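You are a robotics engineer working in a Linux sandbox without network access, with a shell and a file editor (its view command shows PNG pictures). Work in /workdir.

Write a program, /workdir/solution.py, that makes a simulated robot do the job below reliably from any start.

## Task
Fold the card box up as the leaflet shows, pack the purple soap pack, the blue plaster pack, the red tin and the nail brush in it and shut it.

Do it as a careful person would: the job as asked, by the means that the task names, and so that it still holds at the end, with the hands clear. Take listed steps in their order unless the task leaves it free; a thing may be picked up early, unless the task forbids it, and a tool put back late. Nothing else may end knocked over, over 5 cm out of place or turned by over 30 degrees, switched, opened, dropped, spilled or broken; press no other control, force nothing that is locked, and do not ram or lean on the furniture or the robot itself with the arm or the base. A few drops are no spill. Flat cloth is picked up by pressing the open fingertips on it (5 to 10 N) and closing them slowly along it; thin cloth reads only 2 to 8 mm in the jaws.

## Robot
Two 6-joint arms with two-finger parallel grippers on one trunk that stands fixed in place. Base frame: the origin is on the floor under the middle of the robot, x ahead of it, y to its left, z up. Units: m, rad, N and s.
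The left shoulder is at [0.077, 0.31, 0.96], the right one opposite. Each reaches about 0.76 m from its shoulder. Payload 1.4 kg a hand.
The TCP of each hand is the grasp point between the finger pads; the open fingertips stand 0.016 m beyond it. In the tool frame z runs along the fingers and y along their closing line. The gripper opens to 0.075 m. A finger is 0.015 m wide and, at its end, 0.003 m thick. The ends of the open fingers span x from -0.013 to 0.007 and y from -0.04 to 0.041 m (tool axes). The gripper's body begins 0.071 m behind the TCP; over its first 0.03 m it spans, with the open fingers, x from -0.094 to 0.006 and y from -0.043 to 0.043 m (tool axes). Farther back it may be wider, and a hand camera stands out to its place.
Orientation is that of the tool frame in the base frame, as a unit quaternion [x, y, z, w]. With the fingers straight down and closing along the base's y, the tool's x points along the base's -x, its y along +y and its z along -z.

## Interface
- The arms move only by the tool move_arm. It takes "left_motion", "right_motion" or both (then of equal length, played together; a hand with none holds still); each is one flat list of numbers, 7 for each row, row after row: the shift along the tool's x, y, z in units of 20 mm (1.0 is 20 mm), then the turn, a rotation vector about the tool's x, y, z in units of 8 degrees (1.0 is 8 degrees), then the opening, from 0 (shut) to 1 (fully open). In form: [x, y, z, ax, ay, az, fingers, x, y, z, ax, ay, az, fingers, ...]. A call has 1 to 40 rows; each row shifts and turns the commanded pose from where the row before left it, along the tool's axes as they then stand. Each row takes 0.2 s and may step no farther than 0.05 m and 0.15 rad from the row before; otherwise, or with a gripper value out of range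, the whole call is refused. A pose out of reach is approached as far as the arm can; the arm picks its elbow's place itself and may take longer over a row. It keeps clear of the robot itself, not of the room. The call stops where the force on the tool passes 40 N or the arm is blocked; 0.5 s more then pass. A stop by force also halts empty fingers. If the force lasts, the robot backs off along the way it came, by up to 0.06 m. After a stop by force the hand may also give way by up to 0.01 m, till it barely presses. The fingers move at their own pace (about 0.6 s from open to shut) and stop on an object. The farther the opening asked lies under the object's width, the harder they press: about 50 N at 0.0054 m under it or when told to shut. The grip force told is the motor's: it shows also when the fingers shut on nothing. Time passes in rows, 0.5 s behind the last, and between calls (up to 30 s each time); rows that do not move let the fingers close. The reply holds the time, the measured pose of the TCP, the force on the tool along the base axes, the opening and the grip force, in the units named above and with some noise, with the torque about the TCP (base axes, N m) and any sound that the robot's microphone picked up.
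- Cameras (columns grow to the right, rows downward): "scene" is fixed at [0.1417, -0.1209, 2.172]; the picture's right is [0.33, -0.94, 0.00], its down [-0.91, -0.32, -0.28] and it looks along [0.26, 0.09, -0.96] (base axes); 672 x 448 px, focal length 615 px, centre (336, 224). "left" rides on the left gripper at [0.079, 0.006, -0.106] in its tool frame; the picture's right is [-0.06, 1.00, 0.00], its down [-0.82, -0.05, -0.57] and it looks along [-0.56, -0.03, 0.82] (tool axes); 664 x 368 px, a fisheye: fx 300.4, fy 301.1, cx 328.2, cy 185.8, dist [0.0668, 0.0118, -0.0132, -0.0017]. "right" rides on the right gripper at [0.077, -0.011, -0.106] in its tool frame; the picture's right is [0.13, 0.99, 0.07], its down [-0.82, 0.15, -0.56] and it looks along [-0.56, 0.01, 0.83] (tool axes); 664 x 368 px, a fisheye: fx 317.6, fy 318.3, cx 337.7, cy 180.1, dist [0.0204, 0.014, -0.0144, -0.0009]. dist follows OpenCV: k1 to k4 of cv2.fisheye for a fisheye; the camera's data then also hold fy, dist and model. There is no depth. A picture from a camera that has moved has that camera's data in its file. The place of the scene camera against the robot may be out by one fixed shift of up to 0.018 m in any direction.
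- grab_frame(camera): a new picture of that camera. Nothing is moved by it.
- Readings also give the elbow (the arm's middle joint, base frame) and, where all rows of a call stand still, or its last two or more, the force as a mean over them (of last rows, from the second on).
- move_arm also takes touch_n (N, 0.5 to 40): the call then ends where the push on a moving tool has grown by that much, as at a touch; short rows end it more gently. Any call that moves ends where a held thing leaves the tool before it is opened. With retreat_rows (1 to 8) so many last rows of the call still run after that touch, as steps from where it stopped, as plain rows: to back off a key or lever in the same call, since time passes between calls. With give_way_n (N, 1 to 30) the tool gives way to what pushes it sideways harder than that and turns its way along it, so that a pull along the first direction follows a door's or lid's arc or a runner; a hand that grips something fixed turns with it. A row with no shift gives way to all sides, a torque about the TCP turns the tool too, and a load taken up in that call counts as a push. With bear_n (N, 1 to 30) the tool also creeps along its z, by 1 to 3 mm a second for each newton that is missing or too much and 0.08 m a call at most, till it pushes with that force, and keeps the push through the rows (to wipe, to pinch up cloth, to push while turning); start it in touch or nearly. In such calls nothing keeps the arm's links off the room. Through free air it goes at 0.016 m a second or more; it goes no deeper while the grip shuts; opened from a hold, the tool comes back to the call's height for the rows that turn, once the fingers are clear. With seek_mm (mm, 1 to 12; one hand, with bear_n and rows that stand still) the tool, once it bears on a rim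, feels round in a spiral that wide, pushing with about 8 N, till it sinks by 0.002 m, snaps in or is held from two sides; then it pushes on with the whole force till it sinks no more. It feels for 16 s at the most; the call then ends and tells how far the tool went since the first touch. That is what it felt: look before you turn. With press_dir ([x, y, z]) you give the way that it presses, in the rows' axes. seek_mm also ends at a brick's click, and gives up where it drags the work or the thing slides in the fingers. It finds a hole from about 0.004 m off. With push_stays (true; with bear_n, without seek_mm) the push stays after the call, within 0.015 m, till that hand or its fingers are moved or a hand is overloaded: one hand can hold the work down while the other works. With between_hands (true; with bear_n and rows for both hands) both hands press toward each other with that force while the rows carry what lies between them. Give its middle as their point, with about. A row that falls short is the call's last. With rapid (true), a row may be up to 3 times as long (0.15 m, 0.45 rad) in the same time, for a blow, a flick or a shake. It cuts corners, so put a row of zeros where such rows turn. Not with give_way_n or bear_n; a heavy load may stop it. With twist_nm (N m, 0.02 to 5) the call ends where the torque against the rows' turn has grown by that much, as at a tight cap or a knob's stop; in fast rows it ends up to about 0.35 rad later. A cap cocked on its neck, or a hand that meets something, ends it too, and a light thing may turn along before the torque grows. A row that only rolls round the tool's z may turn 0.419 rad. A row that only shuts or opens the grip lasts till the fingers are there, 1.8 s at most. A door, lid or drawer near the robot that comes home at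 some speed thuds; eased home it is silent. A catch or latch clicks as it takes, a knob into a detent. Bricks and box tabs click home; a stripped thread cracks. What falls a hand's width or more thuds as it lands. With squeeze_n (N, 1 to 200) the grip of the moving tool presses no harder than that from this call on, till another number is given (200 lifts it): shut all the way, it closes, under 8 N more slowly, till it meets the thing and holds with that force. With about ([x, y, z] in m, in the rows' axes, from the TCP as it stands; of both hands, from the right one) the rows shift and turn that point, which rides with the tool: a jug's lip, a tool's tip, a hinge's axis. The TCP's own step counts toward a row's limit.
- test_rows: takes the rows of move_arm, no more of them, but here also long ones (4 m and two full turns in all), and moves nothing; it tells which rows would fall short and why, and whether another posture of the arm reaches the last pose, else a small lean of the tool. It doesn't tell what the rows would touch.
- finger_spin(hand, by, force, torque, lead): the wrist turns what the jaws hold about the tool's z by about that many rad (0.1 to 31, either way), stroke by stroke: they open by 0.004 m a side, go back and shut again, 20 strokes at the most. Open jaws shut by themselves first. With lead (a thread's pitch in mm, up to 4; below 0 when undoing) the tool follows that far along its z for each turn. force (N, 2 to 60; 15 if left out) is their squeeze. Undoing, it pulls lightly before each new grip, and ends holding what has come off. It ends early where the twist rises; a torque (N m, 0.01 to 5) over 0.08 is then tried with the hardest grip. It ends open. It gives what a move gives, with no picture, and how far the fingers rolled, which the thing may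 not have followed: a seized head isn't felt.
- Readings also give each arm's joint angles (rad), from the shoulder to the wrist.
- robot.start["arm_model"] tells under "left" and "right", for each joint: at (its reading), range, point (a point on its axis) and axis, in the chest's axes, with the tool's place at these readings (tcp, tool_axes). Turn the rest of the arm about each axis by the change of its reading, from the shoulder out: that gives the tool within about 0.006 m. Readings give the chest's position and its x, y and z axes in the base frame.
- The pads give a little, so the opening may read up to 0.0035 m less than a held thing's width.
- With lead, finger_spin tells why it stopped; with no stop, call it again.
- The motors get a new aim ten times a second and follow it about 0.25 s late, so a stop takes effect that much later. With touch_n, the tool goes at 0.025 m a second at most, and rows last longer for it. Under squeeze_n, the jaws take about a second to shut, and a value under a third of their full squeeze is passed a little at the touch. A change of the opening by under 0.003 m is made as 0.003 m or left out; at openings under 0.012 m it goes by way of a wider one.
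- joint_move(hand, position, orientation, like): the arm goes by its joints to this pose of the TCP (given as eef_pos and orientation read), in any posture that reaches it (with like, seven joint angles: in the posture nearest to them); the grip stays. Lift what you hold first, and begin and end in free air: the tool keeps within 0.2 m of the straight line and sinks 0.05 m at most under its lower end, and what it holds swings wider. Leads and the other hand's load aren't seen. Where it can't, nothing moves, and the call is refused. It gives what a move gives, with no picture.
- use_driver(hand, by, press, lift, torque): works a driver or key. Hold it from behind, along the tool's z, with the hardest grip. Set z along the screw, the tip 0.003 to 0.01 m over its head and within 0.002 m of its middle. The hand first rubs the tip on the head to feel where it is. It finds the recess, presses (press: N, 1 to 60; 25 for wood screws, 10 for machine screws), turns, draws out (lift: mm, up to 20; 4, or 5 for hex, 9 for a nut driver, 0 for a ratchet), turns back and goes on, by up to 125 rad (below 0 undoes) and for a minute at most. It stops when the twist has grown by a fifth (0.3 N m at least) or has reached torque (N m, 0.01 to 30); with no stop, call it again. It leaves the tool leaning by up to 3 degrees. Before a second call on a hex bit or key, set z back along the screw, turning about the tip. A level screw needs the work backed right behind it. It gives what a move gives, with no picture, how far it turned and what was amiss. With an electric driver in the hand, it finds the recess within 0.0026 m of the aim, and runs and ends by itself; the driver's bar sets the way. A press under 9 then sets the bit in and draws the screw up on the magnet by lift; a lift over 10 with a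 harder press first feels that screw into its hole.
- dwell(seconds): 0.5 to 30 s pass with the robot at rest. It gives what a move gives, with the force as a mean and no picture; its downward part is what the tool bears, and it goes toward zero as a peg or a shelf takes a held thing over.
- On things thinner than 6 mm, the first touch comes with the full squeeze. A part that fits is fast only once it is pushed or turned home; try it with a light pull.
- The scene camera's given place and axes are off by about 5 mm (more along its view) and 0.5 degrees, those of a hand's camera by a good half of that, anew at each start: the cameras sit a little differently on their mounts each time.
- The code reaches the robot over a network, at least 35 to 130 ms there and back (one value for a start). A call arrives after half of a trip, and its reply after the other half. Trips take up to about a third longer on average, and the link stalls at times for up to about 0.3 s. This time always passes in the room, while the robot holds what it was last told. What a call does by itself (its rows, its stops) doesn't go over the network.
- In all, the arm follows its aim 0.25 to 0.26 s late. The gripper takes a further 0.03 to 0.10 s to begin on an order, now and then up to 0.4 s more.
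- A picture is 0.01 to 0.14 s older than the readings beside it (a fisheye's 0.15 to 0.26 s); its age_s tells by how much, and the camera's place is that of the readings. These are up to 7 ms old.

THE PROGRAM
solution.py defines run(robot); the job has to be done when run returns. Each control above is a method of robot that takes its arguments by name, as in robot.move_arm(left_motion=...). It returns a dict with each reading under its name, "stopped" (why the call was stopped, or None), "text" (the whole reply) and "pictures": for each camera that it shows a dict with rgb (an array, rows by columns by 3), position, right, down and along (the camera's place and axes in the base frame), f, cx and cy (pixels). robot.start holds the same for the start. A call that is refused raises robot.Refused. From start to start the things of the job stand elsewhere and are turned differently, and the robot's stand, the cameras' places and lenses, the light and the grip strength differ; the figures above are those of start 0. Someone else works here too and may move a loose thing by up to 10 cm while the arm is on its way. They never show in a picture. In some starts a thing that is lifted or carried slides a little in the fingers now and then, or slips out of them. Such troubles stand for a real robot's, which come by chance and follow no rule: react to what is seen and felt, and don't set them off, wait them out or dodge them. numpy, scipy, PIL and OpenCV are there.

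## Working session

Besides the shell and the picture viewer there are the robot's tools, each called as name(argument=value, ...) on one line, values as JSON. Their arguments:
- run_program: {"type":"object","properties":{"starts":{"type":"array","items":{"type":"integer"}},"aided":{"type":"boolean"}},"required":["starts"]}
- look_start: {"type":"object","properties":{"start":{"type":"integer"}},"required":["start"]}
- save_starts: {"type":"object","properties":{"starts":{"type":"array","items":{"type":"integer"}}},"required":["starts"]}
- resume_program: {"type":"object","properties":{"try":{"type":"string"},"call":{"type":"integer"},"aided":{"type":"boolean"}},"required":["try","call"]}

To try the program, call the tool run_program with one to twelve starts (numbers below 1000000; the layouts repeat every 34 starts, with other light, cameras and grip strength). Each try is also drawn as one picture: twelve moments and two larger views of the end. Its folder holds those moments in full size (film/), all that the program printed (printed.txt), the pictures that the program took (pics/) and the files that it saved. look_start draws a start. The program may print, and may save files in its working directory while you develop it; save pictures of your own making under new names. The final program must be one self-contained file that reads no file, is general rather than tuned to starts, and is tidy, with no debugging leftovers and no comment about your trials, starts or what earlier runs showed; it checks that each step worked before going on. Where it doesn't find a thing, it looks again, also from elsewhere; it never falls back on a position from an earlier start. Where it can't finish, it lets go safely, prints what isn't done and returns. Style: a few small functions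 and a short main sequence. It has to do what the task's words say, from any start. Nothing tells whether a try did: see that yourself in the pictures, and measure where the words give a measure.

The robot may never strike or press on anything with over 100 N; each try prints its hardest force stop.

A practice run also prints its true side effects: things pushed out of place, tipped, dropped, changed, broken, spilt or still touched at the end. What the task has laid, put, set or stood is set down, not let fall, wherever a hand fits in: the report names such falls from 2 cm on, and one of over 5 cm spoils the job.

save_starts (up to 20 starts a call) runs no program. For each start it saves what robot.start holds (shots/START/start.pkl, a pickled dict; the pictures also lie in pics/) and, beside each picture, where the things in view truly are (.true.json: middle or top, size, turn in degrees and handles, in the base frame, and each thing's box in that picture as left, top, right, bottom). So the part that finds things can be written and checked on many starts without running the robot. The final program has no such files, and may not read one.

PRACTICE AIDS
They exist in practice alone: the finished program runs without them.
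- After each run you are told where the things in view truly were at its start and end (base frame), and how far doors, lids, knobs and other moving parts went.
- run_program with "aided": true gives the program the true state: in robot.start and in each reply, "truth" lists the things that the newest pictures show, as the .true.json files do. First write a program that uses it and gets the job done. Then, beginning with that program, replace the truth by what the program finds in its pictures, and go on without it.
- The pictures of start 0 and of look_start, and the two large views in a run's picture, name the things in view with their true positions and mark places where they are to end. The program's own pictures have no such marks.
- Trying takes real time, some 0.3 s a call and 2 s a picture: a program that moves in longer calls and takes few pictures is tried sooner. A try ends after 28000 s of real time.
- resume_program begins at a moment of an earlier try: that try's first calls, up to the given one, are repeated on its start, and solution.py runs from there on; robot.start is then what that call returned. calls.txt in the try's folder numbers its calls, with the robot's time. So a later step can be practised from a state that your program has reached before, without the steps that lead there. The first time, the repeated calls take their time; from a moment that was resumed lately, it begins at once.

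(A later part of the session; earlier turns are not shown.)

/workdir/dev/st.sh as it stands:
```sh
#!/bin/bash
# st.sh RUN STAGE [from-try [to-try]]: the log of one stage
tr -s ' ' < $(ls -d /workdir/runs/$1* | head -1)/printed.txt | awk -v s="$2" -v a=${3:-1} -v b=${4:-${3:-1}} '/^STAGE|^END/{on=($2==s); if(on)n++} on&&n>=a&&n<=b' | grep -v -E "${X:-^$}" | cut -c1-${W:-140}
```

```bash
cd /workdir/dev; X="travel|lift" W=170 ./st.sh 095_start131 25 1 3
```

```text
STAGE 25 shut t1908 #824 box=408,-57/-15 fr=90 ri=80 in=99 ba=24 li=-1 fl=58 s+=89 w+=104 e++=81 e+-=90 s-=91 w-=79 e-+=86 e--=90
 chose swing_lid l 70 -20 1 sc14 0s
 chose swing_lid r 35 0 60 sc14 0s
 look #830 moved -2,2/-0 z746.7 err 1,-1/0.1 e++=87(81) 2s
 look #835 moved 0,-1/-0 z747.5 err 1,-2/0.1 e++=86(81) 1s
 swing_lid #836 |r -2,-87,25 e-2,-1,0 F0,0,0 w0.0
 swing_lid #837 box=408,-59/-16 ba=61 li=3 e++=87 e-+=88 soap=358,-75,755/76 plas=427,-95,754/165 tin=459,-36,754/-117 nail=386,-3,754/-16 |l -3,153,68 e-3,0,-2 F1,-1,0 w
 swing_lid #838 ba=90 li=22 w+=103 e++=90 s-=90 e-+=90 |l -4,71,71 e-4,-1,2 F1,-4,-2 w73.1 |r -1,-87,25 e-1,-1,0 F0,3,0 w0.0
 swing_lid #839 box=411,-60/-17t1 li=40 soap=360,-75,756/74t1 plas=429,-97,755/163t1 tin=463,-39,757/-118t1 nail=391,-4,757/-17t1 |l 1,62,69 e1,0,4 F1,-5,-2 w72.9 |r 0,-8
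 swing_lid #840 box=418,-67/-22t1 ba=91 e++=93 e-+=93 soap=366,-78,756/70t1 plas=432,-105,754/158t1 tin=471,-51,756/-123t1 nail=402,-9,756/-22t1 |l 12,63,73 e12,6,13 F2,-
 swing_lid #841 box=418,-67/-22 soap=366,-78,755/69 plas=432,-106,754/158 tin=471,-51,754/-123 nail=403,-9,754/-22 |l 13,65,71 e13,8,12 F2,-5,-8 w73.1 |r 1,-90,25 e1,-4,0
 swing_lid #842 box=414,-73/-22 soap=362,-83,755/69 plas=428,-111,754/158 tin=467,-56,754/-123 nail=398,-14,754/-22 |r -3,-127,148 e-3,-1,-2 F0,-1,2 w0.0
 chose tuck_flap r 0 -1 sc14 0s
 look #847 moved -7,-11/-6 z747.1 BAD err -16,-2/1.1 li=57(40) fl=59(68) e++=86(93) e-+=86(93) 1s
 tuck_flap #848 box=411,-76/-23 ba=90 li=42 fl=78 s-=89 w-=75 e-+=92 nail=397,-18,754/-23 |r 4,-31,136 e4,25,26 F0,-1,-11 w60.1 |l 9,69,72 e8,1,12 F0,0,0 w73.1
 tuck_flap #849 box=411,-78/-23 li=41 fl=122 w-=74 nail=396,-19,754/-23 |r 7,-5,103 e7,28,15 F0,1,-7 w59.8 |l 8,65,74 e7,-3,14 F0,-3,0 w72.9
 tuck_flap #850 fl=116 nail=396,-20,754/-23 |r 7,-3,96 e7,33,20 F1,0,-6 w60.1 |l 7,64,74 e7,-4,14 F0,-3,1 w72.9
 tuck_flap #851 box=410,-78/-23 fl=103 |r 8,-1,91 e8,37,27 F1,0,-8 w60.1 |l 7,64,74 e7,-4,14 F0,-3,1 w72.9
 tuck_flap #852 box=410,-79/-23 fl=86 nail=395,-21,754/-23 |r 8,-4,88 e8,39,26 F0,0,-14 w66.6 |l 7,63,74 e6,-6,14 F0,-1,0 w73.1
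 tuck_flap #853 li=36 fl=68 |r 7,-3,95 e7,44,27 F0,1,-21 w73.3 |l 7,65,76 e6,-3,16 F2,-3,-3 w72.9
 tuck_flap #854 box=410,-80/-23 ba=91 li=24 |r 6,7,108 e6,54,33 F-1,-2,-29 w73.9 |l 7,75,83 e6,7,23 F5,-9,-9 w72.7
 tuck_flap #855 ba=90 li=27 |r 6,6,104 e6,54,44 F0,-1,-27 w73.3 |l 7,73,82 e7,4,22 F4,-7,-6 w72.9
 insist #856 |r 6,7,104 e6,55,44 F0,0,-28 w73.3
 insist #857 |r 7,7,104 e7,55,44 F1,0,-29 w73.3
 insist #858 |r 6,7,103 e6,55,43 F1,0,-30 w73.3
 insist #859 fl=69 |r 6,7,103 e6,55,43 F1,1,-30 w73.3
 insist #860 |r 6,7,103 e6,56,42 F1,1,-31 w73.5
 insist #861 |r 6,7,103 e6,56,43 F1,1,-33 w73.5
 insist #862 li=28 |r 7,7,102 e7,55,42 F1,2,-34 w73.5
 insist #863 nail=395,-22,754/-23 |r 6,6,101 e6,54,41 F1,2,-35 w73.5
 tuck_flap #865 box=388,-127/-22 ba=86 li=21 fl=70 nail=373,-68,754/-22 |r 3,-29,118 e3,19,8 F-1,-3,-5 w72.5 |l 9,66,80 e9,-2,20 F0,0,0 w73.1
 release #866 box=388,-128/-22 nail=372,-69,754/-22 |l -23,103,100 e0,-1,-1 F-1,1,1 w73.1
 look #872 e++=91 soap=312,-301,755/70 plas=379,-328,754/159 tin=417,-272,754/-123 moved 49,-132/-0 z747.6 li~14 BAD err 1,87/-0.2 ba=83(42) li=14(19) fl=88(65) e++=86(91
STAGE 25 shut t2028 #872 box=364,-290/-21 fr=90 ri=80 in=99 ba=42 li=19 fl=65 s+=89 w+=103 e++=91 e+-=90 s-=89 w-=74 e-+=91 e--=90
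 chose swing_lid l 70 -20 1 sc14 0s
 chose swing_lid r 35 0 60 sc14 0s
 look #877 moved 0,-88/0 z747.0 BAD err 0,-1/0.2 ba=85(42) li=13(19) fl=88(65) e++=86(91) w-=81(74) e-+=86(91) 1s
tuck the lid in: the box has moved
 withdraw #878 |r -5,-39,148 e-3,1,-2 F0,0,1 w19.9
 withdraw #879 |r -3,-75,223 e-2,1,-1 F0,0,0 w75.0
 look #884 moved 1,0/-0 z747.1 fr~90 ri~82 in~97 ba~39 li~22 fl~66 s+~90 w+~104 e++~91 e+-~90 s-~90 w-~74 e-+~88 e--~90 err 1,-1/-0.2 6s
STAGE 25 shut t2051 #884 box=364,-290/-21 fr=90 ri=80 in=99 ba=42 li=19 fl=65 s+=89 w+=103 e++=91 e+-=90 s-=89 w-=74 e-+=91 e--=90
 chose swing_lid l 70 -20 1 sc10 0s
 chose swing_lid r 35 0 90 sc14 0s
 look #889 moved -1,-1/-0 z746.7 err 0,-2/-0.1 1s
 look #894 moved 0,0/-0 z746.8 err 0,-2/-0.2 1s
 swing_lid #895 |r -3,-88,24 e-3,-2,-1 F0,1,-1 w0.0
 swing_lid #896 |l 1,211,69 e1,-2,-1 F0,1,1 w73.1
 swing_lid #897 ba=90 li=26 |l -2,72,67 e-2,0,-2 F1,-4,0 w73.1 |r -4,-84,25 e-4,2,0 F0,3,0 w0.0
 swing_lid #898 box=366,-291/-23t3 ba=91 li=40 soap=314,-301,758/69t3 plas=380,-330,757/157t3 tin=419,-276,761/-124t3 nail=351,-233,762/-23t3 |l 4,63,71 e4,0,6 F1,-5,-3 w
 swing_lid #899 box=374,-296/-28t11 li=41 e++=92 e-+=92 soap=320,-302,765/64t11 plas=383,-337,763/152t11 tin=427,-287,776/-129t11 nail=362,-239,779/-28t11 |l 14,51,89 e14
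 swing_lid #900 box=373,-301/-29 e++=93 e-+=93 soap=320,-305,755/63 plas=383,-340,754/151 tin=428,-290,754/-130 nail=364,-241,754/-29 |l 17,67,70 e17,11,10 F1,-5,-6 w73.1
 swing_lid #901 box=367,-306/-28 li=40 soap=314,-310,755/63 plas=377,-345,754/152 tin=422,-295,754/-129 nail=357,-246,754/-28 |r 0,-127,148 e0,-1,-2 F0,1,0 w0.0
 chose tuck_flap r 0 -1 sc14 0s
 look #906 moved 15,-14/-7 z747.5 BAD err 7,-1/-0.2 li=55(38) fl=65(116) 1s
 tuck_flap #907 box=367,-307/-28 ba=88 li=43 fl=118 soap=313,-312,755/63 plas=377,-347,754/152 nail=357,-247,754/-28 |r -8,-67,114 e-8,-11,4 F1,2,-4 w59.6 |l -11,76,68 e1
 tuck_flap #908 ba=87 li=44 fl=120 s-=88 soap=314,-311,755/64 plas=377,-346,754/152 |r -9,-63,110 e-9,-30,22 F1,11,-19 w58.4 |l -11,76,68 e13,8,9 F1,-7,-2 w72.7
 insist #909 box=367,-306/-28 ba=86 li=45 nail=357,-246,754/-28 |r -8,-62,111 e-8,-28,23 F1,12,-20 w58.2
 insist #910 ba=84 li=46 fl=122 plas=378,-346,754/152 nail=358,-246,754/-28 |r -8,-58,110 e-8,-24,22 F1,13,-21 w58.4
 insist #911 box=368,-306/-28 ba=81 li=49 fl=126 w-=75 |r -8,-51,109 e-8,-18,21 F0,14,-23 w58.4
 tuck_flap #912 box=368,-307/-28 ba=80 fl=129 soap=314,-312,755/64 plas=378,-347,754/152 nail=358,-247,754/-28 |r -7,-46,88 e-7,-9,12 F0,9,-20 w59.0 |l -11,82,69 e13,14,1
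 tuck_flap #913 box=368,-308/-27 fl=141 soap=315,-314,755/64 plas=379,-348,754/153 nail=358,-248,754/-27 |r -4,-39,68 e-4,0,5 F0,6,-11 w59.4 |l -10,82,69 e14,14,10 F3,-10
 tuck_flap #914 box=371,-310/-26 fl=145 e-+=91 soap=317,-316,755/66 plas=382,-349,754/154 nail=358,-250,754/-26 |r 3,-47,66 e3,-5,4 F-1,6,-15 w65.3 |l -9,82,69 e15,14,10 
 tuck_flap #915 box=378,-314/-20 ba=78 li=50 fl=168 s-=89 soap=325,-325,755/71 plas=393,-352,754/160 nail=360,-255,754/-20 |r 11,-56,71 e11,-8,2 F-2,4,-6 w73.1 |l -7,82,6
 tuck_flap #916 box=387,-358/-1 ba=68 li=34 fl=158 soap=340,-385,755/90 plas=413,-388,754/179 nail=351,-307,754/-1 |r 5,-43,72 e5,3,-4 F0,3,4 w73.7 |l -19,67,67 e4,-2,9 F
 tuck_flap #917 box=387,-358/-1t1 ba=66 li=40 fl=154 soap=339,-385,755/90t1 plas=412,-388,755/179t1 nail=350,-307,754/-1t1 |r -5,-45,57 e-5,3,-3 F1,2,0 w73.7 |l -21,64,67
 tuck_flap #919 box=394,-366/5 ba=68 li=29 fl=73 soap=348,-397,755/96 plas=421,-393,754/-176 nail=352,-318,754/5 |r -2,-47,107 e-2,1,-3 F0,0,5 w73.7 |l -22,65,61 e1,-3,2 
 release #920 ba=48 li=26 nail=352,-319,754/5 |l -48,101,96 e1,-2,-5 F-1,1,2 w73.1
 look #926 w+=90 tin=433,-325,754/-96 moved 46,-39/33 z747.6 li~33 BAD err 0,-1/-0.4 ba=42(47) li=33(26) fl=87(73) w+=102(90) 3s
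```

```bash
cd /workdir/dev; wc -l src/*; cat src/72_fold.py
```

```text
  142 src/10_kin.py
   85 src/20_card.py
  200 src/30_arm.py
  211 src/40_sight.py
   95 src/45_items.py
   53 src/47_table.py
  236 src/60_bench.py
  107 src/65_survey.py
  142 src/70_handle.py
  267 src/72_fold.py
  141 src/75_pack.py
   78 src/78_shut.py
   72 src/79_main.py
 1829 total


# ---------------------------------------------------------------- folding

PIN = 3  # how far from the crease the inner finger pins a panel


def on_face(radius, angle):
    return radius * cos(angle) - HALF * sin(angle), radius * sin(angle) + HALF * cos(angle)


def crack(bench, name):
    """Pin a panel by its crease with one finger, clamp its edge with the other and rock it, so that it stays up a little more."""

    def way(along, flip, tilt):
        pose = astride(name, along, 0, flip)
        return [pose(DEPTH[name] + 14, -HALF, -48, -8), pose(3, 6, 42, tilt), pose(0, 70, 50, 0)]

    plan = bench.choose(product((-40, 0, 40), (1, -1), (46, 55)), way, [{name: 0}] * 2, lambda along, flip, tilt: abs(along) / 80 - tilt / 2,
                        on=carry(CREASE[name], 70 * X))
    arm, (along, flip, most), rest = plan.arm, plan.option, bench.angles[name]
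    pose, span = astride(name, along, 0, flip), (DEPTH[name] - PIN) * cos(rest)

    def at(tilt, jaw, force):
        lever = -flip * span * (0.5 if tilt > -1 else 0.25)
        return step(bench.place @ pose(*on_face(PIN, rest + tilt + 3), span, tilt), jaw, -force * Z, lever)

    bench.begin(plan, 50)
    meet_edge(bench, arm, name, pose, flip, DEPTH[name] * cos(rest + 8) / cos(8), span + 2 + rest / 2, -8)
    arm.move(at(-3, span + 2, 24 - rest / 3), pace=2)
    arm.grip(0, 13)
    for tilt in np.linspace(2, most, 7):
        arm.move(at(tilt, 0, 24 - tilt / 7), pace=2)
        if arm.width < span - 14:
            raise Trouble("the fingers lost the card's edge")
    bench.robot.dwell(seconds=15)
    bench.angles[name] = springs_to(rest + most + 3) + 5
    arm.move(at(bench.angles[name] - rest, 0, 21), pace=4)
    arm.release(50, span + 12)
    bench.end(plan, name)


def bend(bench, name):
    """Take a wall by its faces and bend it over in the jaws."""
    foot = CREASE[name][:3, 3]
    grasp = Grasp(bench, [name], 20, (-40, 0, 40), lambda most: [{name: angle} for angle in np.linspace(86, most, 4)], (140, 128, 116), on=foot)
    grasp.lead(grasp.states, 3, foot)
    bench.robot.dwell(seconds=10)
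    grasp.lead(grasp.states[-2::-1], 1, foot)
    bench.angles[name] = springs_to(grasp.most)
    grasp.drop(name)


def raise_side(bench, name):
    if bench.angles[name] < 40:
        crack(bench, name)
    if bench.angles[name] > 26:
        bend(bench, name)


def tipped(name, angle):
    """The blank rolled up about this crease, with the crease's panel flat on the table."""
    return {name: angle, "tipped": rolled(name, angle)}


def tip_over(bench, name):
    """Take the blank by a side and roll it up over a panel that stays flat on the table. The other side has to be pinned for that."""
    walls, at, spots = [side for side in SIDES if side != name], carry(CREASE[name], 45 * X if name in SIDES else 58 * X), ()
    if name in SIDES:
        bench.angles[name], spots = 0, carry(CREASE[name], [(18, along, HALF) for along in (0, 30, -30, 55, -55)]).tolist()

    def course(most):
        return [tipped(name, angle) | {side: wall for side in walls if spots} for angle, wall in np.linspace((0, 112), (most, 55), 6)]

    grasp = Grasp(bench, walls, 34, (-45, -20, 0, 20, 45), course, (105, 95, 85) if spots else (90, 80), on=at, spots=spots)
    if spots:
        bench.press(grasp.arm.other, grasp.plan.pin)
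    grasp.lead(grasp.states[1:], (1, 3, 4, 4, 4) if spots else 3, CREASE[name][:3, 3] if spots else at)
    bench.robot.dwell(seconds=20)
    bent = [name, ("wing", name[1])] if spots else [name]
    bench.angles |= dict.fromkeys(bent, springs_to(grasp.most) + 4)
    grasp.lead(grasp.states[4:2:-1], 1)
    if spots:
        grasp.unpin(grasp.states[3])
    grasp.lead(grasp.states[2::-1], 1)
    grasp.drop(*bent, *walls)


def ray(angle):
    return np.array([cos(angle), 0, sin(angle)])


def spots_near(point, ys=(-160, -110, -40, 0, 40, 110, 170, 210, 250)):
    return sorted(product((-50, 0, 50), ys), key=lambda spot: length(spot - point[:2]))


def flatten(bench, name, most):
    """Plough a standing wall over and press it down, so that it springs back to upright."""
    depth, rest, crease = DEPTH[name], bench.angles[name], CREASE[name]
    course = np.linspace(rest, most, 9)

    def stroke(along, heading, steepest, slant):
        """Poses and forces in the crease's frame; the side of the fingers that meets the wall overhangs by slope."""
        flank = atan(max(0.95 * cos(heading), 0) + 0.2 * abs(sin(heading)), 1)
        for angle in course:
            slope = min(steepest, angle - 25)
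            tip = depth * ray(angle) - 17 * ray(max(angle, 90 + slope)) + 5 * ray(angle - 90) + along * Y
            aslant = max(0, 105 + slope - angle)
            force = ray(angle + 90 + aslant) * strain(name, angle, rest) / ((depth - 17 * (aslant < 10)) * cos(min(aslant, 70)))
            yield shift(*tip) @ turn(Y, flank - slope) @ turn(X, slant) @ turn(Z, 180 + heading) @ DOWN, force

    def way(*option):
        tips = [crease @ tip for tip, _ in stroke(*option)][::2]
        return tips + [shift(*(12 + 0.3 * max(75 - rest, 0)) * crease[:3, 0] + up * Z) @ tips[0] for up in (0, 45)]

    states = [{"tilt": name in WINGS, name: angle} for angle in course[::2]]
    options = product((0, 15 * name[1]) if name in WINGS else (-25, 25), range(-120, 121, 20), (25, 40), (-25, 0, 25))
    spots = spots_near(carry(crease, -110 * X), (170, 210, 240) if name in WINGS else (-40, 0, 40, 110, -110))
    plan = bench.choose(options, way, states, lambda _, heading, slope, slant: abs(heading) / 30 - slope / 15 + abs(slant) / 12,
                        on=carry(crease, -5 * X), spots=spots)
    bench.begin(plan, 0, partial(bench.press, force=1.5 * crease[:3, 0] - FIRM * Z))
    arm, at = plan.arm, bench.place @ crease
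    path = [step(at @ tip, 0, at[:3, :3] @ force) for tip, force in stroke(*plan.option)]
    arm.move(step(bench.place @ plan.way[-2], 0))
    arm.move(*path, pace=7)
    if most > 120:
        arm.insist(at[:3, :3] @ ray(most + 76))
    bench.robot.dwell(seconds=25)
    back = [tip for (tip, _, _), angle in zip(path, course) if angle > 65][::-1]
    arm.move(*(step(tip, 0) for tip in back), step(shift(*10 * at[:3, 0] + 50 * Z) @ back[-1], 0), pace=12)
    bench.angles[name] = max(82, springs_to(most) + 5)
    bench.angles |= {ear: -12 for ear in EARS if PARENT[ear] == name and most > 140}
    bench.end(plan, name)


BLADE = np.array([(x, y * t, -h) for h, t, xs in ((0, 2, (6, -5)), (20, 5.5, (6, -24))) for x in xs for y in (1, -1)])


def fold_ear(bench, name, most):
    """Sweep an ear round with the shut fingers, while the other hand holds its wall."""
    _, s, end = name
    rest, wall = bench.angles[name], PARENT[name]
    course = np.linspace(rest, most, 9)
    ears = [bench.frames({name: angle, wall: 86})[name] for angle in course]

    def stroke(heading, follow, toward, lean):
        for angle, ear in zip(course, ears):
            normal = ear[:3, 2]
            style = turn((-sin(toward), cos(toward), 0), lean) @ turn(Z, 90 * end + heading + follow * s * end * (angle - 90)) @ DOWN
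            blade = carry(style, BLADE)
            tip = carry(ear, (40, -s * end * 38, -HALF)) - blade.mean(0) - normal * ((blade - blade.mean(0)) @ normal).max()
            yield shift(*tip) @ style, normal * (angle - max(rest, springs_to(angle))) / 45

    def way(*option):
        tips = [tip for tip, _ in stroke(*option)][::2]
        return tips + [shift(*-14 * ears[0][:3, 2] * (1, 1, 0) + up * Z) @ tips[0] for up in (0, 45)]

    leans = [(0, 0), *product(range(0, 360, 45), (15, 30))]
    options = [(heading, follow, *lean) for heading, follow, lean in product(range(-90, 91, 30), (0, 0.6), leans)]
    grips = [[clasp(30, -s * end * along, slant, flip) for slant in sorted(range(-60, 61, 10), key=abs) for flip in (1, -1) if slant * flip < 50]
             for along in (25, 40, 55)]
    holds = [[bench.frames({wall: 86})[wall] @ grip for grip in row if clears_ears(grip)] for row in grips]
    plan = bench.choose(options, way, [{name: angle} for angle in course[::2]],
                        lambda heading, follow, _, lean: abs(heading) / 15 - 3 * follow + lean / 8,
                        [bench.lid_arm() if end > 0 else bench.lid_arm().other], spots=holds)
    bench.begin(plan, 0, bench.clamp)
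    path = [step(bench.place @ tip, 0, bench.place[:3, :3] @ force) for tip, force in stroke(*plan.option)]
    plan.arm.move(step(bench.place @ plan.way[-2], 0))
    plan.arm.move(*path, pace=7)
    bench.robot.dwell(seconds=20)
    plan.arm.move(*(step(tip, 0) for tip, _, _ in path[:4:-1]), step(shift(z=50) @ path[4][0], 0), pace=12)
    bench.angles[name] = springs_to(most) + 5
    bench.end(plan, name, wall)


ROLL = ("front", "rim", "inner")


def curl(bench, name):
    """Twist the inner wall, which stands out into the air, with the front wall nearly on the table."""
    rest, foot = bench.angles["front"], CREASE["front"][:3, 3]

    def course(most):
        stages = (rest, 0), (25, 45), (15, 85), (15, most), (20, springs_to(most)), (rest - 10, springs_to(most) + 5)
        return [{"front": low, name: angle} for low, angle in stages]

    grasp = Grasp(bench, ["inner"], 52, (-25, 0, 25), course, (108, 100), on=foot)
    grasp.lead(grasp.states[1:4], 1, foot)
    bench.robot.dwell(seconds=10)
    grasp.lead(grasp.states[4:])
    bench.angles |= grasp.states[-1]
    grasp.drop("front", name)


def roll_front(bench, name):
    """One finger raises the front wall and rolls it over the ears, then the jaws pinch the two layers together."""
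    crease, (front, rim, inner) = CREASE["front"], (bench.angles[part] for part in ROLL)
    stages = [(front, rim, inner, -55, 0, 0), (70, rim, inner, -55, 0.7, 0.5), (86, rim, inner, -45, 0.8, 1.5), (82, 62, 45, -35, -0.5, 2.5),
              (80, 68, 57, None, -1, 4), (81, 72, 70, None, -1, 3), (84, 72, 83, None, 0, 0)]

    def stroke(slant, flip):
        pose = astride("front", 0, slant, flip)
        for *angles, tilt, inward, down in stages:
            face = inverse(crease) @ bench.frames(dict(zip(ROLL, angles)))["inner"]
            tip, width = carry(face, (33, 0, -HALF)), 55
            if tilt is None:
                span = 22 * ray(angles[0]) + HALF * X - tip
                width, tilt = length(span), min(atan(span[2], span[0]), angles[0] - 90)
            yield pose(tip[0], tip[2], width, tilt), width, crease[:3, :3] @ (-inward, 0, -down)

    def way(*option):
        tips = [point[0] for point in stroke(*option)]
        foot = astride("front", 0, *option)(-21, 7, 24, 0)
        return tips + [foot] + [shift(*crease[:3, :3] @ (out, 0, up)) @ tips[0] for out, up in ((35, 0), (55, 50))]

    states = [dict(zip(ROLL, stage)) for stage in stages] + [LOCKED]
    plan = bench.choose(product((-20, 0, 20), (1, -1)), way, states, lambda slant, flip: abs(slant) / 5,
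                        on=[(x, -82, 0) for x in (-60, 60)], spots=[(0, y) for y in (30, 45, 60)])
    bench.begin(plan, 50, partial(bench.press, force=-2 * Y - FIRM * Z))
    arm, inward = plan.arm, bench.place[:3, 1]
    arm.move(step(bench.place @ plan.way[-2], 50))
    for k, (tip, width, force) in enumerate(stroke(*plan.option)):
        arm.move(step(bench.place @ tip, width * (width > 12), bench.place[:3, :3] @ force, -plan.option[1] * width / 2), pace=5, squeeze_n=30)
        if arm.width < 1:
            raise Trouble("the fingers slid off the wall")
        if k > 2:
            arm.insist(inward, 3, 2)
            arm.insist(-inward, 3, 2)
    bench.angles |= LOCKED
    arm.move(step(arm.pose, 24, 2 * inward))
    arm.move(step(bench.place @ plan.way[-3], 24, 2 * inward - 4 * Z), pace=5)
    arm.insist(-Z)
    arm.move(step(arm.pose, 24))
    clicks = bench.clicks()
    arm.move(step(bench.place @ astride("front", 0, *plan.option)(-8, 4, 10, 0), 0, -3 * Z), pace=3, squeeze_n=30)
    seat_tabs(bench, arm, clicks)
    arm.release(75, JAW)
    bench.end(plan._replace(pin=None), name, *SIDES, *EARS[2:])


def seat_tabs(bench, holder, clicks):
    """The other hand lays the flat of a finger on the rolled wall and presses, while this one holds its foot, till the tabs click into the bottom."""
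    arm = holder.other
    styles = sorted(product((-40, -20, 0, 20, 40), (45, 55, 65), (-30, 0, 30), (1, -1)), key=lambda s: abs(s[0]) / 2 + abs(s[1] - 57) + abs(s[2]) / 3)
    hands = np.array([turn(Z, 90 + toward) @ turn(Y, lean) @ turn(X, slant) @ shift(-4, 0, -12) @ turn(Z, 90 * flip) @ DOWN
                      for toward, lean, slant, flip in styles])
    arm.lift()
    pin = bench.find_pin(arm, [shift(x, -76, 55) @ hands for x in (-50, 50, -62, 62, -74, 74)], [{}], bench.place, holder.balls(holder.joints))[1]
    bench.press(arm, pin, -4 * Z, 50)
    for force, jaw in ((9, 13), (13, 13), (13, 0), (17, 13), (17, 0), (21, 13), (21, 16)):
        if bench.clicks() == clicks and (arm.pose - arm.target)[2, 3] > -15:
            arm.move(step(arm.target, 2, -force * Z, at=carry(arm.target, -12 * Z)))
            holder.grip(jaw, 30)
    bench.latched = bench.clicks() > clicks
    arm.move(step(arm.pose, 2), step(shift(z=10) @ arm.pose, 2), step(shift(z=35) @ arm.pose @ shift(z=-50), 2), pace=10)
    bench.park(arm)


def twist(bench, name, most):
    """Crease a panel of the raised lid by turning it in the jaws, while the other hand pins the bottom."""
    states = [{name: angle} for angle in (*np.linspace(50, most, 4), springs_to(most) + 5)]
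    stand_level(bench)
    grasp = Grasp(bench, [name], 22, (0, 25 * name[1]) if name in WINGS else (-30, 0, 30), lambda _: states, pinned=True,
                  arms=[bench.lid_arm()], spots=[(0, 0), (0, -20), (0, -40)])
    grasp.lead(states)
    bench.angles |= states[-1]
    grasp.drop(name)
```

```bash
cd /workdir/dev; cat src/70_handle.py
```

```text
# ---------------------------------------------------------------- handling the blank


def astride(name, along, slant, flip):
    """Poses with the jaws across a crease: inner fingertip at (u, z) from it, that wide open, tilted inward."""
    style = turn(X, slant) @ turn(Z, -90 * flip) @ DOWN
    return lambda u, z, width, tilt: CREASE[name] @ shift(u, along, z) @ turn(-Y, tilt) @ shift(width / 2) @ style


def meet_edge(bench, arm, name, pose, flip, u, width, tilt):
    """Slide the outer fingertip in along the table, to a little short of u from the crease, where it meets the panel's edge and nudges the blank."""
    out = (bench.place @ CREASE[name])[:3, 0]

    def at(back, up, force):
        return step(bench.place @ pose(u + back, up - HALF, -width, tilt), width, force, flip * width / 2)

    arm.move(at(14, 14, 0 * Z))
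    arm.move(at(14, 0, 0 * Z), at(14, 0, -3.5 * Z), pace=5)
    arm.insist(-Z, 1.5, 3)
    bench.place = shift(z=(arm.pose - arm.target)[2, 3]) @ bench.place
    arm.move(at(12, 0, -0.7 * Z), at(-6, 0, -0.7 * (Z + out)), pace=5)
    arm.insist(-out)
    gone = (carry(arm.pose, flip * width / 2 * Y) - carry(bench.place @ CREASE[name], u * X)) @ out
    bench.place = shift(*gone * out) @ bench.place


def shove(bench, place):
    """Slide the flat blank between two fingertips, one at each end."""
    course, plans = between(np.eye(4), inverse(bench.place) @ place), {}
    for name, arm in (("flap", bench.lid_arm()), ("inner", bench.lid_arm().other)):

        def way(along, slant, flip, tilt):
            pose = astride(name, along, slant, flip)
            return [*(course @ pose(DEPTH[name], -HALF, -50, tilt)), pose(DEPTH[name] + 14, 70, -50, tilt)]

        options = product((-60, 0, 60) if name == "flap" else (-80, 0, 80), range(-45, 46, 15), (1, -1), (-8, -20))
        plans[name] = bench.choose(options, way, [{}] * 6, lambda along, slant, flip, tilt: abs(along) / 25 + abs(slant) / 15 - tilt / 4, [arm], False)
    for plan in plans.values():
        bench.approach(plan.arm, plan.way[-1], 50)
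    for name, (_, arm, (along, slant, flip, tilt), _, _) in plans.items():
        meet_edge(bench, arm, name, astride(name, along, slant, flip), flip, DEPTH[name], 50, tilt)
    paths, places = {}, between(bench.place, shift(z=(bench.place - place)[2, 3]) @ place)
    for name, plan in plans.items():
        tips = places @ inverse(bench.place) @ plan.arm.target
        ahead = unit((tips[-1] - tips[0])[:3, 3])
        paths[plan.arm] = [step(tip, 50, ahead - 1.5 * (Z + (at @ CREASE[name])[:3, 0]), 25 * plan.option[2]) for tip, at in zip(tips, places)]
    together(paths, pace=6)
    bench.place = place
    for name, plan in plans.items():
        plan.arm.move(*(step(shift(*10 * (place @ CREASE[name])[:3, 0] + up * Z) @ plan.arm.target, 50) for up in (2, 70)), pace=10)
    bench.end(plans["flap"])


def clasp(radius, along, slant, flip):
    """The hand's pose, in a panel's frame, when it grips that panel by its faces."""
    return shift(radius, along) @ turn(Y, 90) @ turn(X, slant) @ turn(Z, -90 * flip) @ DOWN


def clears_ears(grip):
    """Whether fingers that grip a side like this fit between its ears."""
    outline = carry(grip, [(x, 0, -h) for h in range(0, 61, 5) for x in (6, -5 - 0.9 * h)])
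    return abs(outline[outline[:, 0] < 55, 1]).max() < 68


class Grasp:
    """A hand that takes one of these panels by its faces, to lead it through the states course(most) for the first of mosts in reach.
    The jaws come turned as for the first state, and fold the panel that far as they shut. If pinned, the other hand holds the blank before that."""

    def __init__(self, bench, names, bite, alongs, course, mosts=(0,), may_slide=True, pinned=False, **needs):
        self.bench, self.bite, depth = bench, bite, DEPTH[names[0]]

        def ahead(name):
            return self.states[0].get(name, bench.angles[name]) - bench.angles[name]

        def entry(name):
            return shift(depth - bite / 2 / cos(ahead(name))) @ turn(-Y, ahead(name)) @ shift(bite / 2 - depth)

        def way(name, *style):
            tips = np.array([frames[0][name] @ entry(name)] + [later[name] for later in frames[1:]]) @ clasp(depth - bite, *style)
            return [*tips, *(tips[[-1, 0]] @ shift(z=-bite - 25))]

        def fits(name, along, slant, flip):
            eared = any(PARENT[ear] == name and bench.angles[ear] > 45 for ear in EARS)
            return slant * flip <= 50 - ahead(name) / 3 and (not eared or clears_ears(clasp(depth - bite, along, slant, flip)))

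        for self.most in mosts:
            self.states = course(self.most)
            frames = [bench.frames(state) for state in [{}] + self.states]
            options = [o for o in product(names, alongs, range(-80, 81, 10), (1, -1)) if fits(*o)]
            with suppress(*[Trouble] * (self.most != mosts[-1])):
                self.plan = bench.choose(options, way, [{}] + self.states, lambda name, along, slant, flip: abs(slant) / 15 + abs(along) / 50,
                                         may_slide=may_slide and self.most == mosts[-1], late=not pinned, **needs)
                break
        self.arm, self.name, self.grip = self.plan.arm, self.plan.option[0], clasp(depth - bite, *self.plan.option[1:])
        jaw = 36 + bite * sin(ahead(self.name)) / cos(ahead(self.name))
        bench.begin(self.plan if pinned else self.plan._replace(pin=None), jaw)
        bench.take(self.arm, bench.frames(place=bench.place)[self.name] @ entry(self.name) @ self.grip, jaw)

    def lead(self, states, force=0, at=(0, 0, 0)):
        """Lead the panel through these states, pressing this point of the blank on the table."""
        tips = [self.bench.frames(state, self.bench.place)[self.name] @ self.grip for state in states]
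        self.arm.move(*(step(tip, 0, -down * Z, at=carry(self.bench.place, at)) for tip, down in zip(tips, force * np.ones(len(tips)))), pace=7)

    def unpin(self, state):
        """Take the other hand away while the blank is held in this state."""
        angles, self.bench.angles = self.bench.angles, self.bench.angles | state
        try:
            self.arm.other.lift()
            self.bench.park(self.arm.other)
        finally:
            self.bench.angles, self.plan = angles, self.plan._replace(pin=None)

    def drop(self, *changed):
        self.arm.release(self.bite + 25)
        self.bench.end(self.plan, *changed)


def slide(bench, place):
    """Bring the blank to another place: by a side wall, if one stands."""
    clear_table(bench, between(bench.place, place))
    walls = [name for name in SIDES if bench.angles[name] > 40]
    if not walls:
        return shove(bench, place)
    stand_level(bench)
    moves = between(np.eye(4), inverse(bench.place) @ place, 4)
    grasp = Grasp(bench, walls, 24, (-40, 0, 40), lambda angle: [dict.fromkeys(walls, angle) | {"tipped": move} for move in moves],
                  (90,) if len(walls) > 1 else (90, 105, 120, 132), may_slide=False)
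    grasp.lead(grasp.states)
    bench.place = place
    grasp.drop()


def stand_level(bench):
    """Press the bottom down, if the box has tipped back on its lid."""
    if bench.angles["tilt"]:
        worker = bench.lid_arm()
        pin = bench.find_pin(worker.other, [(0, 0), (30, 0), (-30, 0)], [{"tilt": 0}], bench.place)[1]
        bench.press(worker.other, pin, -3 * Z)
        bench.angles["tilt"] = 0
        bench.end(Plan(0, worker, None, None, pin))
```

```bash
cd /workdir/dev; cat src/78_shut.py src/79_main.py
```

```text
# ---------------------------------------------------------------- shutting

SWING = [{"back": 90, "lid": angle} for angle in (30, 45, 58)]


def swing_lid(bench):
    """One hand braces the front wall. The other, wide open, pushes the back wall up with one finger and tips the lid over with the other."""
    arm, frames = bench.lid_arm(), bench.frames()
    lid = np.linspace(frames["lid"][:3, 3], frames["flap"][:3, 3])
    low = lid[-1, 2] < 125
    start = lid[-1, 1] - 30 if low else lid[lid[:, 2] < 125, 1].max() + 30
    jaws = [73] * 4 + [73 * (not low)] * 3

    def plough(lean, slant, flip):
        course = [(84, 35, lean), (84, 35, 54), (84, 35, 42), (start + 25 - 100 * low, 35, lean)]
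        course += [(start + back, z, lean) for back, z in ((25 * (not low), 35), (55, 35), (70, 70))]
        return [shift(0, y, z) @ turn(Z, 90) @ turn(Y, tilt) @ turn(X, slant) @ shift(-jaw / 2) @ turn(Z, -90 * flip) @ DOWN
                for (y, z, tilt), jaw in zip(course, jaws)]

    def brace(lean, slant, heading):
        tip = shift(0, -86, 25) @ turn(Z, -90) @ turn(Y, lean) @ turn(X, slant) @ turn(Z, heading) @ DOWN
        return [tip] * len(SWING) + [shift(0, -out, up) @ tip for out, up in ((20, 0), (40, 125))]

    plan = bench.choose(product((62, 70), range(-40, 41, 20), (1, -1)), plough, SWING, lambda lean, slant, flip: abs(slant) / 10 - lean / 3, [arm])
    prop = bench.choose(product((35, 50), (-20, 0, 20), range(-180, 180, 30)), brace, SWING, lambda lean, slant, heading: abs(slant) / 10,
                        [arm.other], False)
    bench.begin(prop, 0)
    bench.approach(arm, plan.way[-1], jaws[-1])
    (*_, stop, before, over), tips, back = bench.place @ prop.way, bench.place @ plan.way, bench.place[:3, 1]
    arm.other.move(step(before, 0), step(stop, 0), pace=10)
    arm.move(*(step(tip, jaw) for tip, jaw in zip(tips[:2:-1], jaws[:2:-1])), pace=12)
    bench.angles |= SWING[-1]
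    for tip in tips[:3]:
        together({arm: [step(tip, 73, -3.5 * back)], arm.other: [step(stop, 0, 3 * back)]}, pace=6)
    together({arm: [step(arm.target, 73, -2 * Z)], arm.other: [step(stop, 0)]}, pace=6)
    arm.other.move(step(before, 0), step(over, 0), pace=10)


def tuck_flap(bench):
    """The free hand rests one fingertip on the lid and leads the flap in behind the front wall with the other.
    Then it turns that finger away and presses the lid down flush."""
    backstop = bench.lid_arm()
    points = [(62, 35, 0, 28, 60), (66, 6, 0, 28, 60), (72, 6, 0, 28, 60), (78, 6, 0, 28, 60), (80, 6, 0, 22, 66), (80, 6, 0, 10, 74),
              (82, 6, 0, -8, 74), (90, 6, 0, -12, 74), (90, 6, 50, -12, 74), (56, 45, 30, 28, 60)]

    def way(pitch, flip):
        return [bench.frames({"back": 90, "lid": lid, "flap": 0})["flap"] @ shift(out - 65.5, 0, -HALF - up) @ turn(-Y, 90 + lean)
                @ shift(z=-jaw / 2) @ clasp(0, 0, 180 + pitch, flip) for lid, out, up, lean, jaw in points]

    plan = bench.choose(product(range(-30, 31, 15), (1, -1)), way, [{"lid": point[0]} for point in points], lambda pitch, flip: abs(pitch) / 10,
                        [backstop.other], False)
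    arm = plan.arm
    bench.approach(arm, plan.way[-1], 60)
    back = bench.place[:3, 1]
    for tip, (lid, out, _, lean, jaw) in zip(bench.place @ plan.way, points[:-2]):
        squeeze = (out < 10) * (4 if lean > 25 else 2) * back
        together({arm: [step(tip, jaw, squeeze - (lid - 58) / 8 * Z)], backstop: [step(backstop.target, 73, -squeeze)]}, pace=6)
        if lid == 66:
            arm.insist(back, 3, 3)
    arm.insist(-Z, 1)
    bench.robot.dwell(seconds=30)
    bench.angles |= {"back": 88, "lid": 92, "flap": 88}
    together({arm: [step(bench.place @ plan.way[-2], 74)], backstop: [step(backstop.target, 73)]}, pace=8)
    backstop.release(60, 73)
    bench.end(plan, "lid")


def press_lid(bench):
    """Press the lid down flush with the walls."""
    idle = bench.lid_arm()
    pin = bench.find_pin(idle.other, [(0, -45, 52)], [FLAT], bench.place)[1]
    bench.press(idle.other, pin, 0 * Z)
    idle.other.insist(-Z, 1)
    bench.robot.dwell(seconds=30)
    bench.angles |= {"lid": 92, "flap": 88}
    bench.end(Plan(0, idle, None, None, pin), "lid")


# ---------------------------------------------------------------- the job


def until(bench, done, task, stroke, *args):
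    """Do a stroke till it is seen to have worked; after trouble, take the hands away and look at everything again."""
    for _ in range(7):
        if done():
            return
        try:
            lost = [item for item in bench.items if item.place is None]
            if lost:
                find_items(bench, lost)
            clear_table(bench, [bench.place])
            stroke(bench, *args)
        except (Trouble, bench.robot.Refused) as trouble:
            print(f"{task}: {trouble}")
            bench.withdraw()
            bench.look(bench.arms[0], *(name for name in HINGE if bench.angles[name] or name in args))
    if not done():
        raise Trouble(f"could not {task}")


def fold(bench, stroke, name, least, *args):
    until(bench, lambda: bench.angles[name] >= least, f"fold {name}", stroke, name, *args)


def fold_tray(bench):
    near, far = sorted(SIDES, key=lambda name: (bench.place @ CREASE[name])[0, 3])
    fold(bench, raise_side, far, 66)
    fold(bench, tip_over, near, 38)
    for side in (near, far):
        fold(bench, flatten, side, 79, 148)
    for ear in EARS:
        fold(bench, fold_ear, ear, 79 + 3 * ear[2], 140 + 5 * ear[2])
    for side in (near, far):
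        fold(bench, flatten, side, 74, 102)
    fold(bench, tip_over, "front", 33)
    fold(bench, curl, "rim", 40)
    until(bench, lambda: bench.latched, "lock the front wall", roll_front, "inner")


def fold_lid(bench):
    fold(bench, tip_over, "back", 30)
    for wing in WINGS:
        fold(bench, twist, wing, 42, 120)
    fold(bench, twist, "flap", 48, 122)
    for wing in WINGS:
        fold(bench, flatten, wing, 84, 160)


def shut(bench):
    swing_lid(bench)
    tuck_flap(bench)


def run(robot):
    bench, left = Bench(robot), "folded, packed or shut"
    try:
        survey(bench)
        fold_tray(bench)
        fold_lid(bench)
        left = "packed or shut"
        for item in bench.items:
            until(bench, lambda: item.packed, f"pack the {item.name}", pack, item)
        left = "shut"
        until(bench, lambda: bench.angles["back"] + bench.angles["lid"] > 160, "tuck the lid in", shut)
        until(bench, lambda: bench.angles["back"] + bench.angles["lid"] > 174, "press the lid down", press_lid)
    except (Trouble, robot.Refused) as trouble:
        bench.withdraw()
        print(f"The box is not {left}: {trouble}")
```

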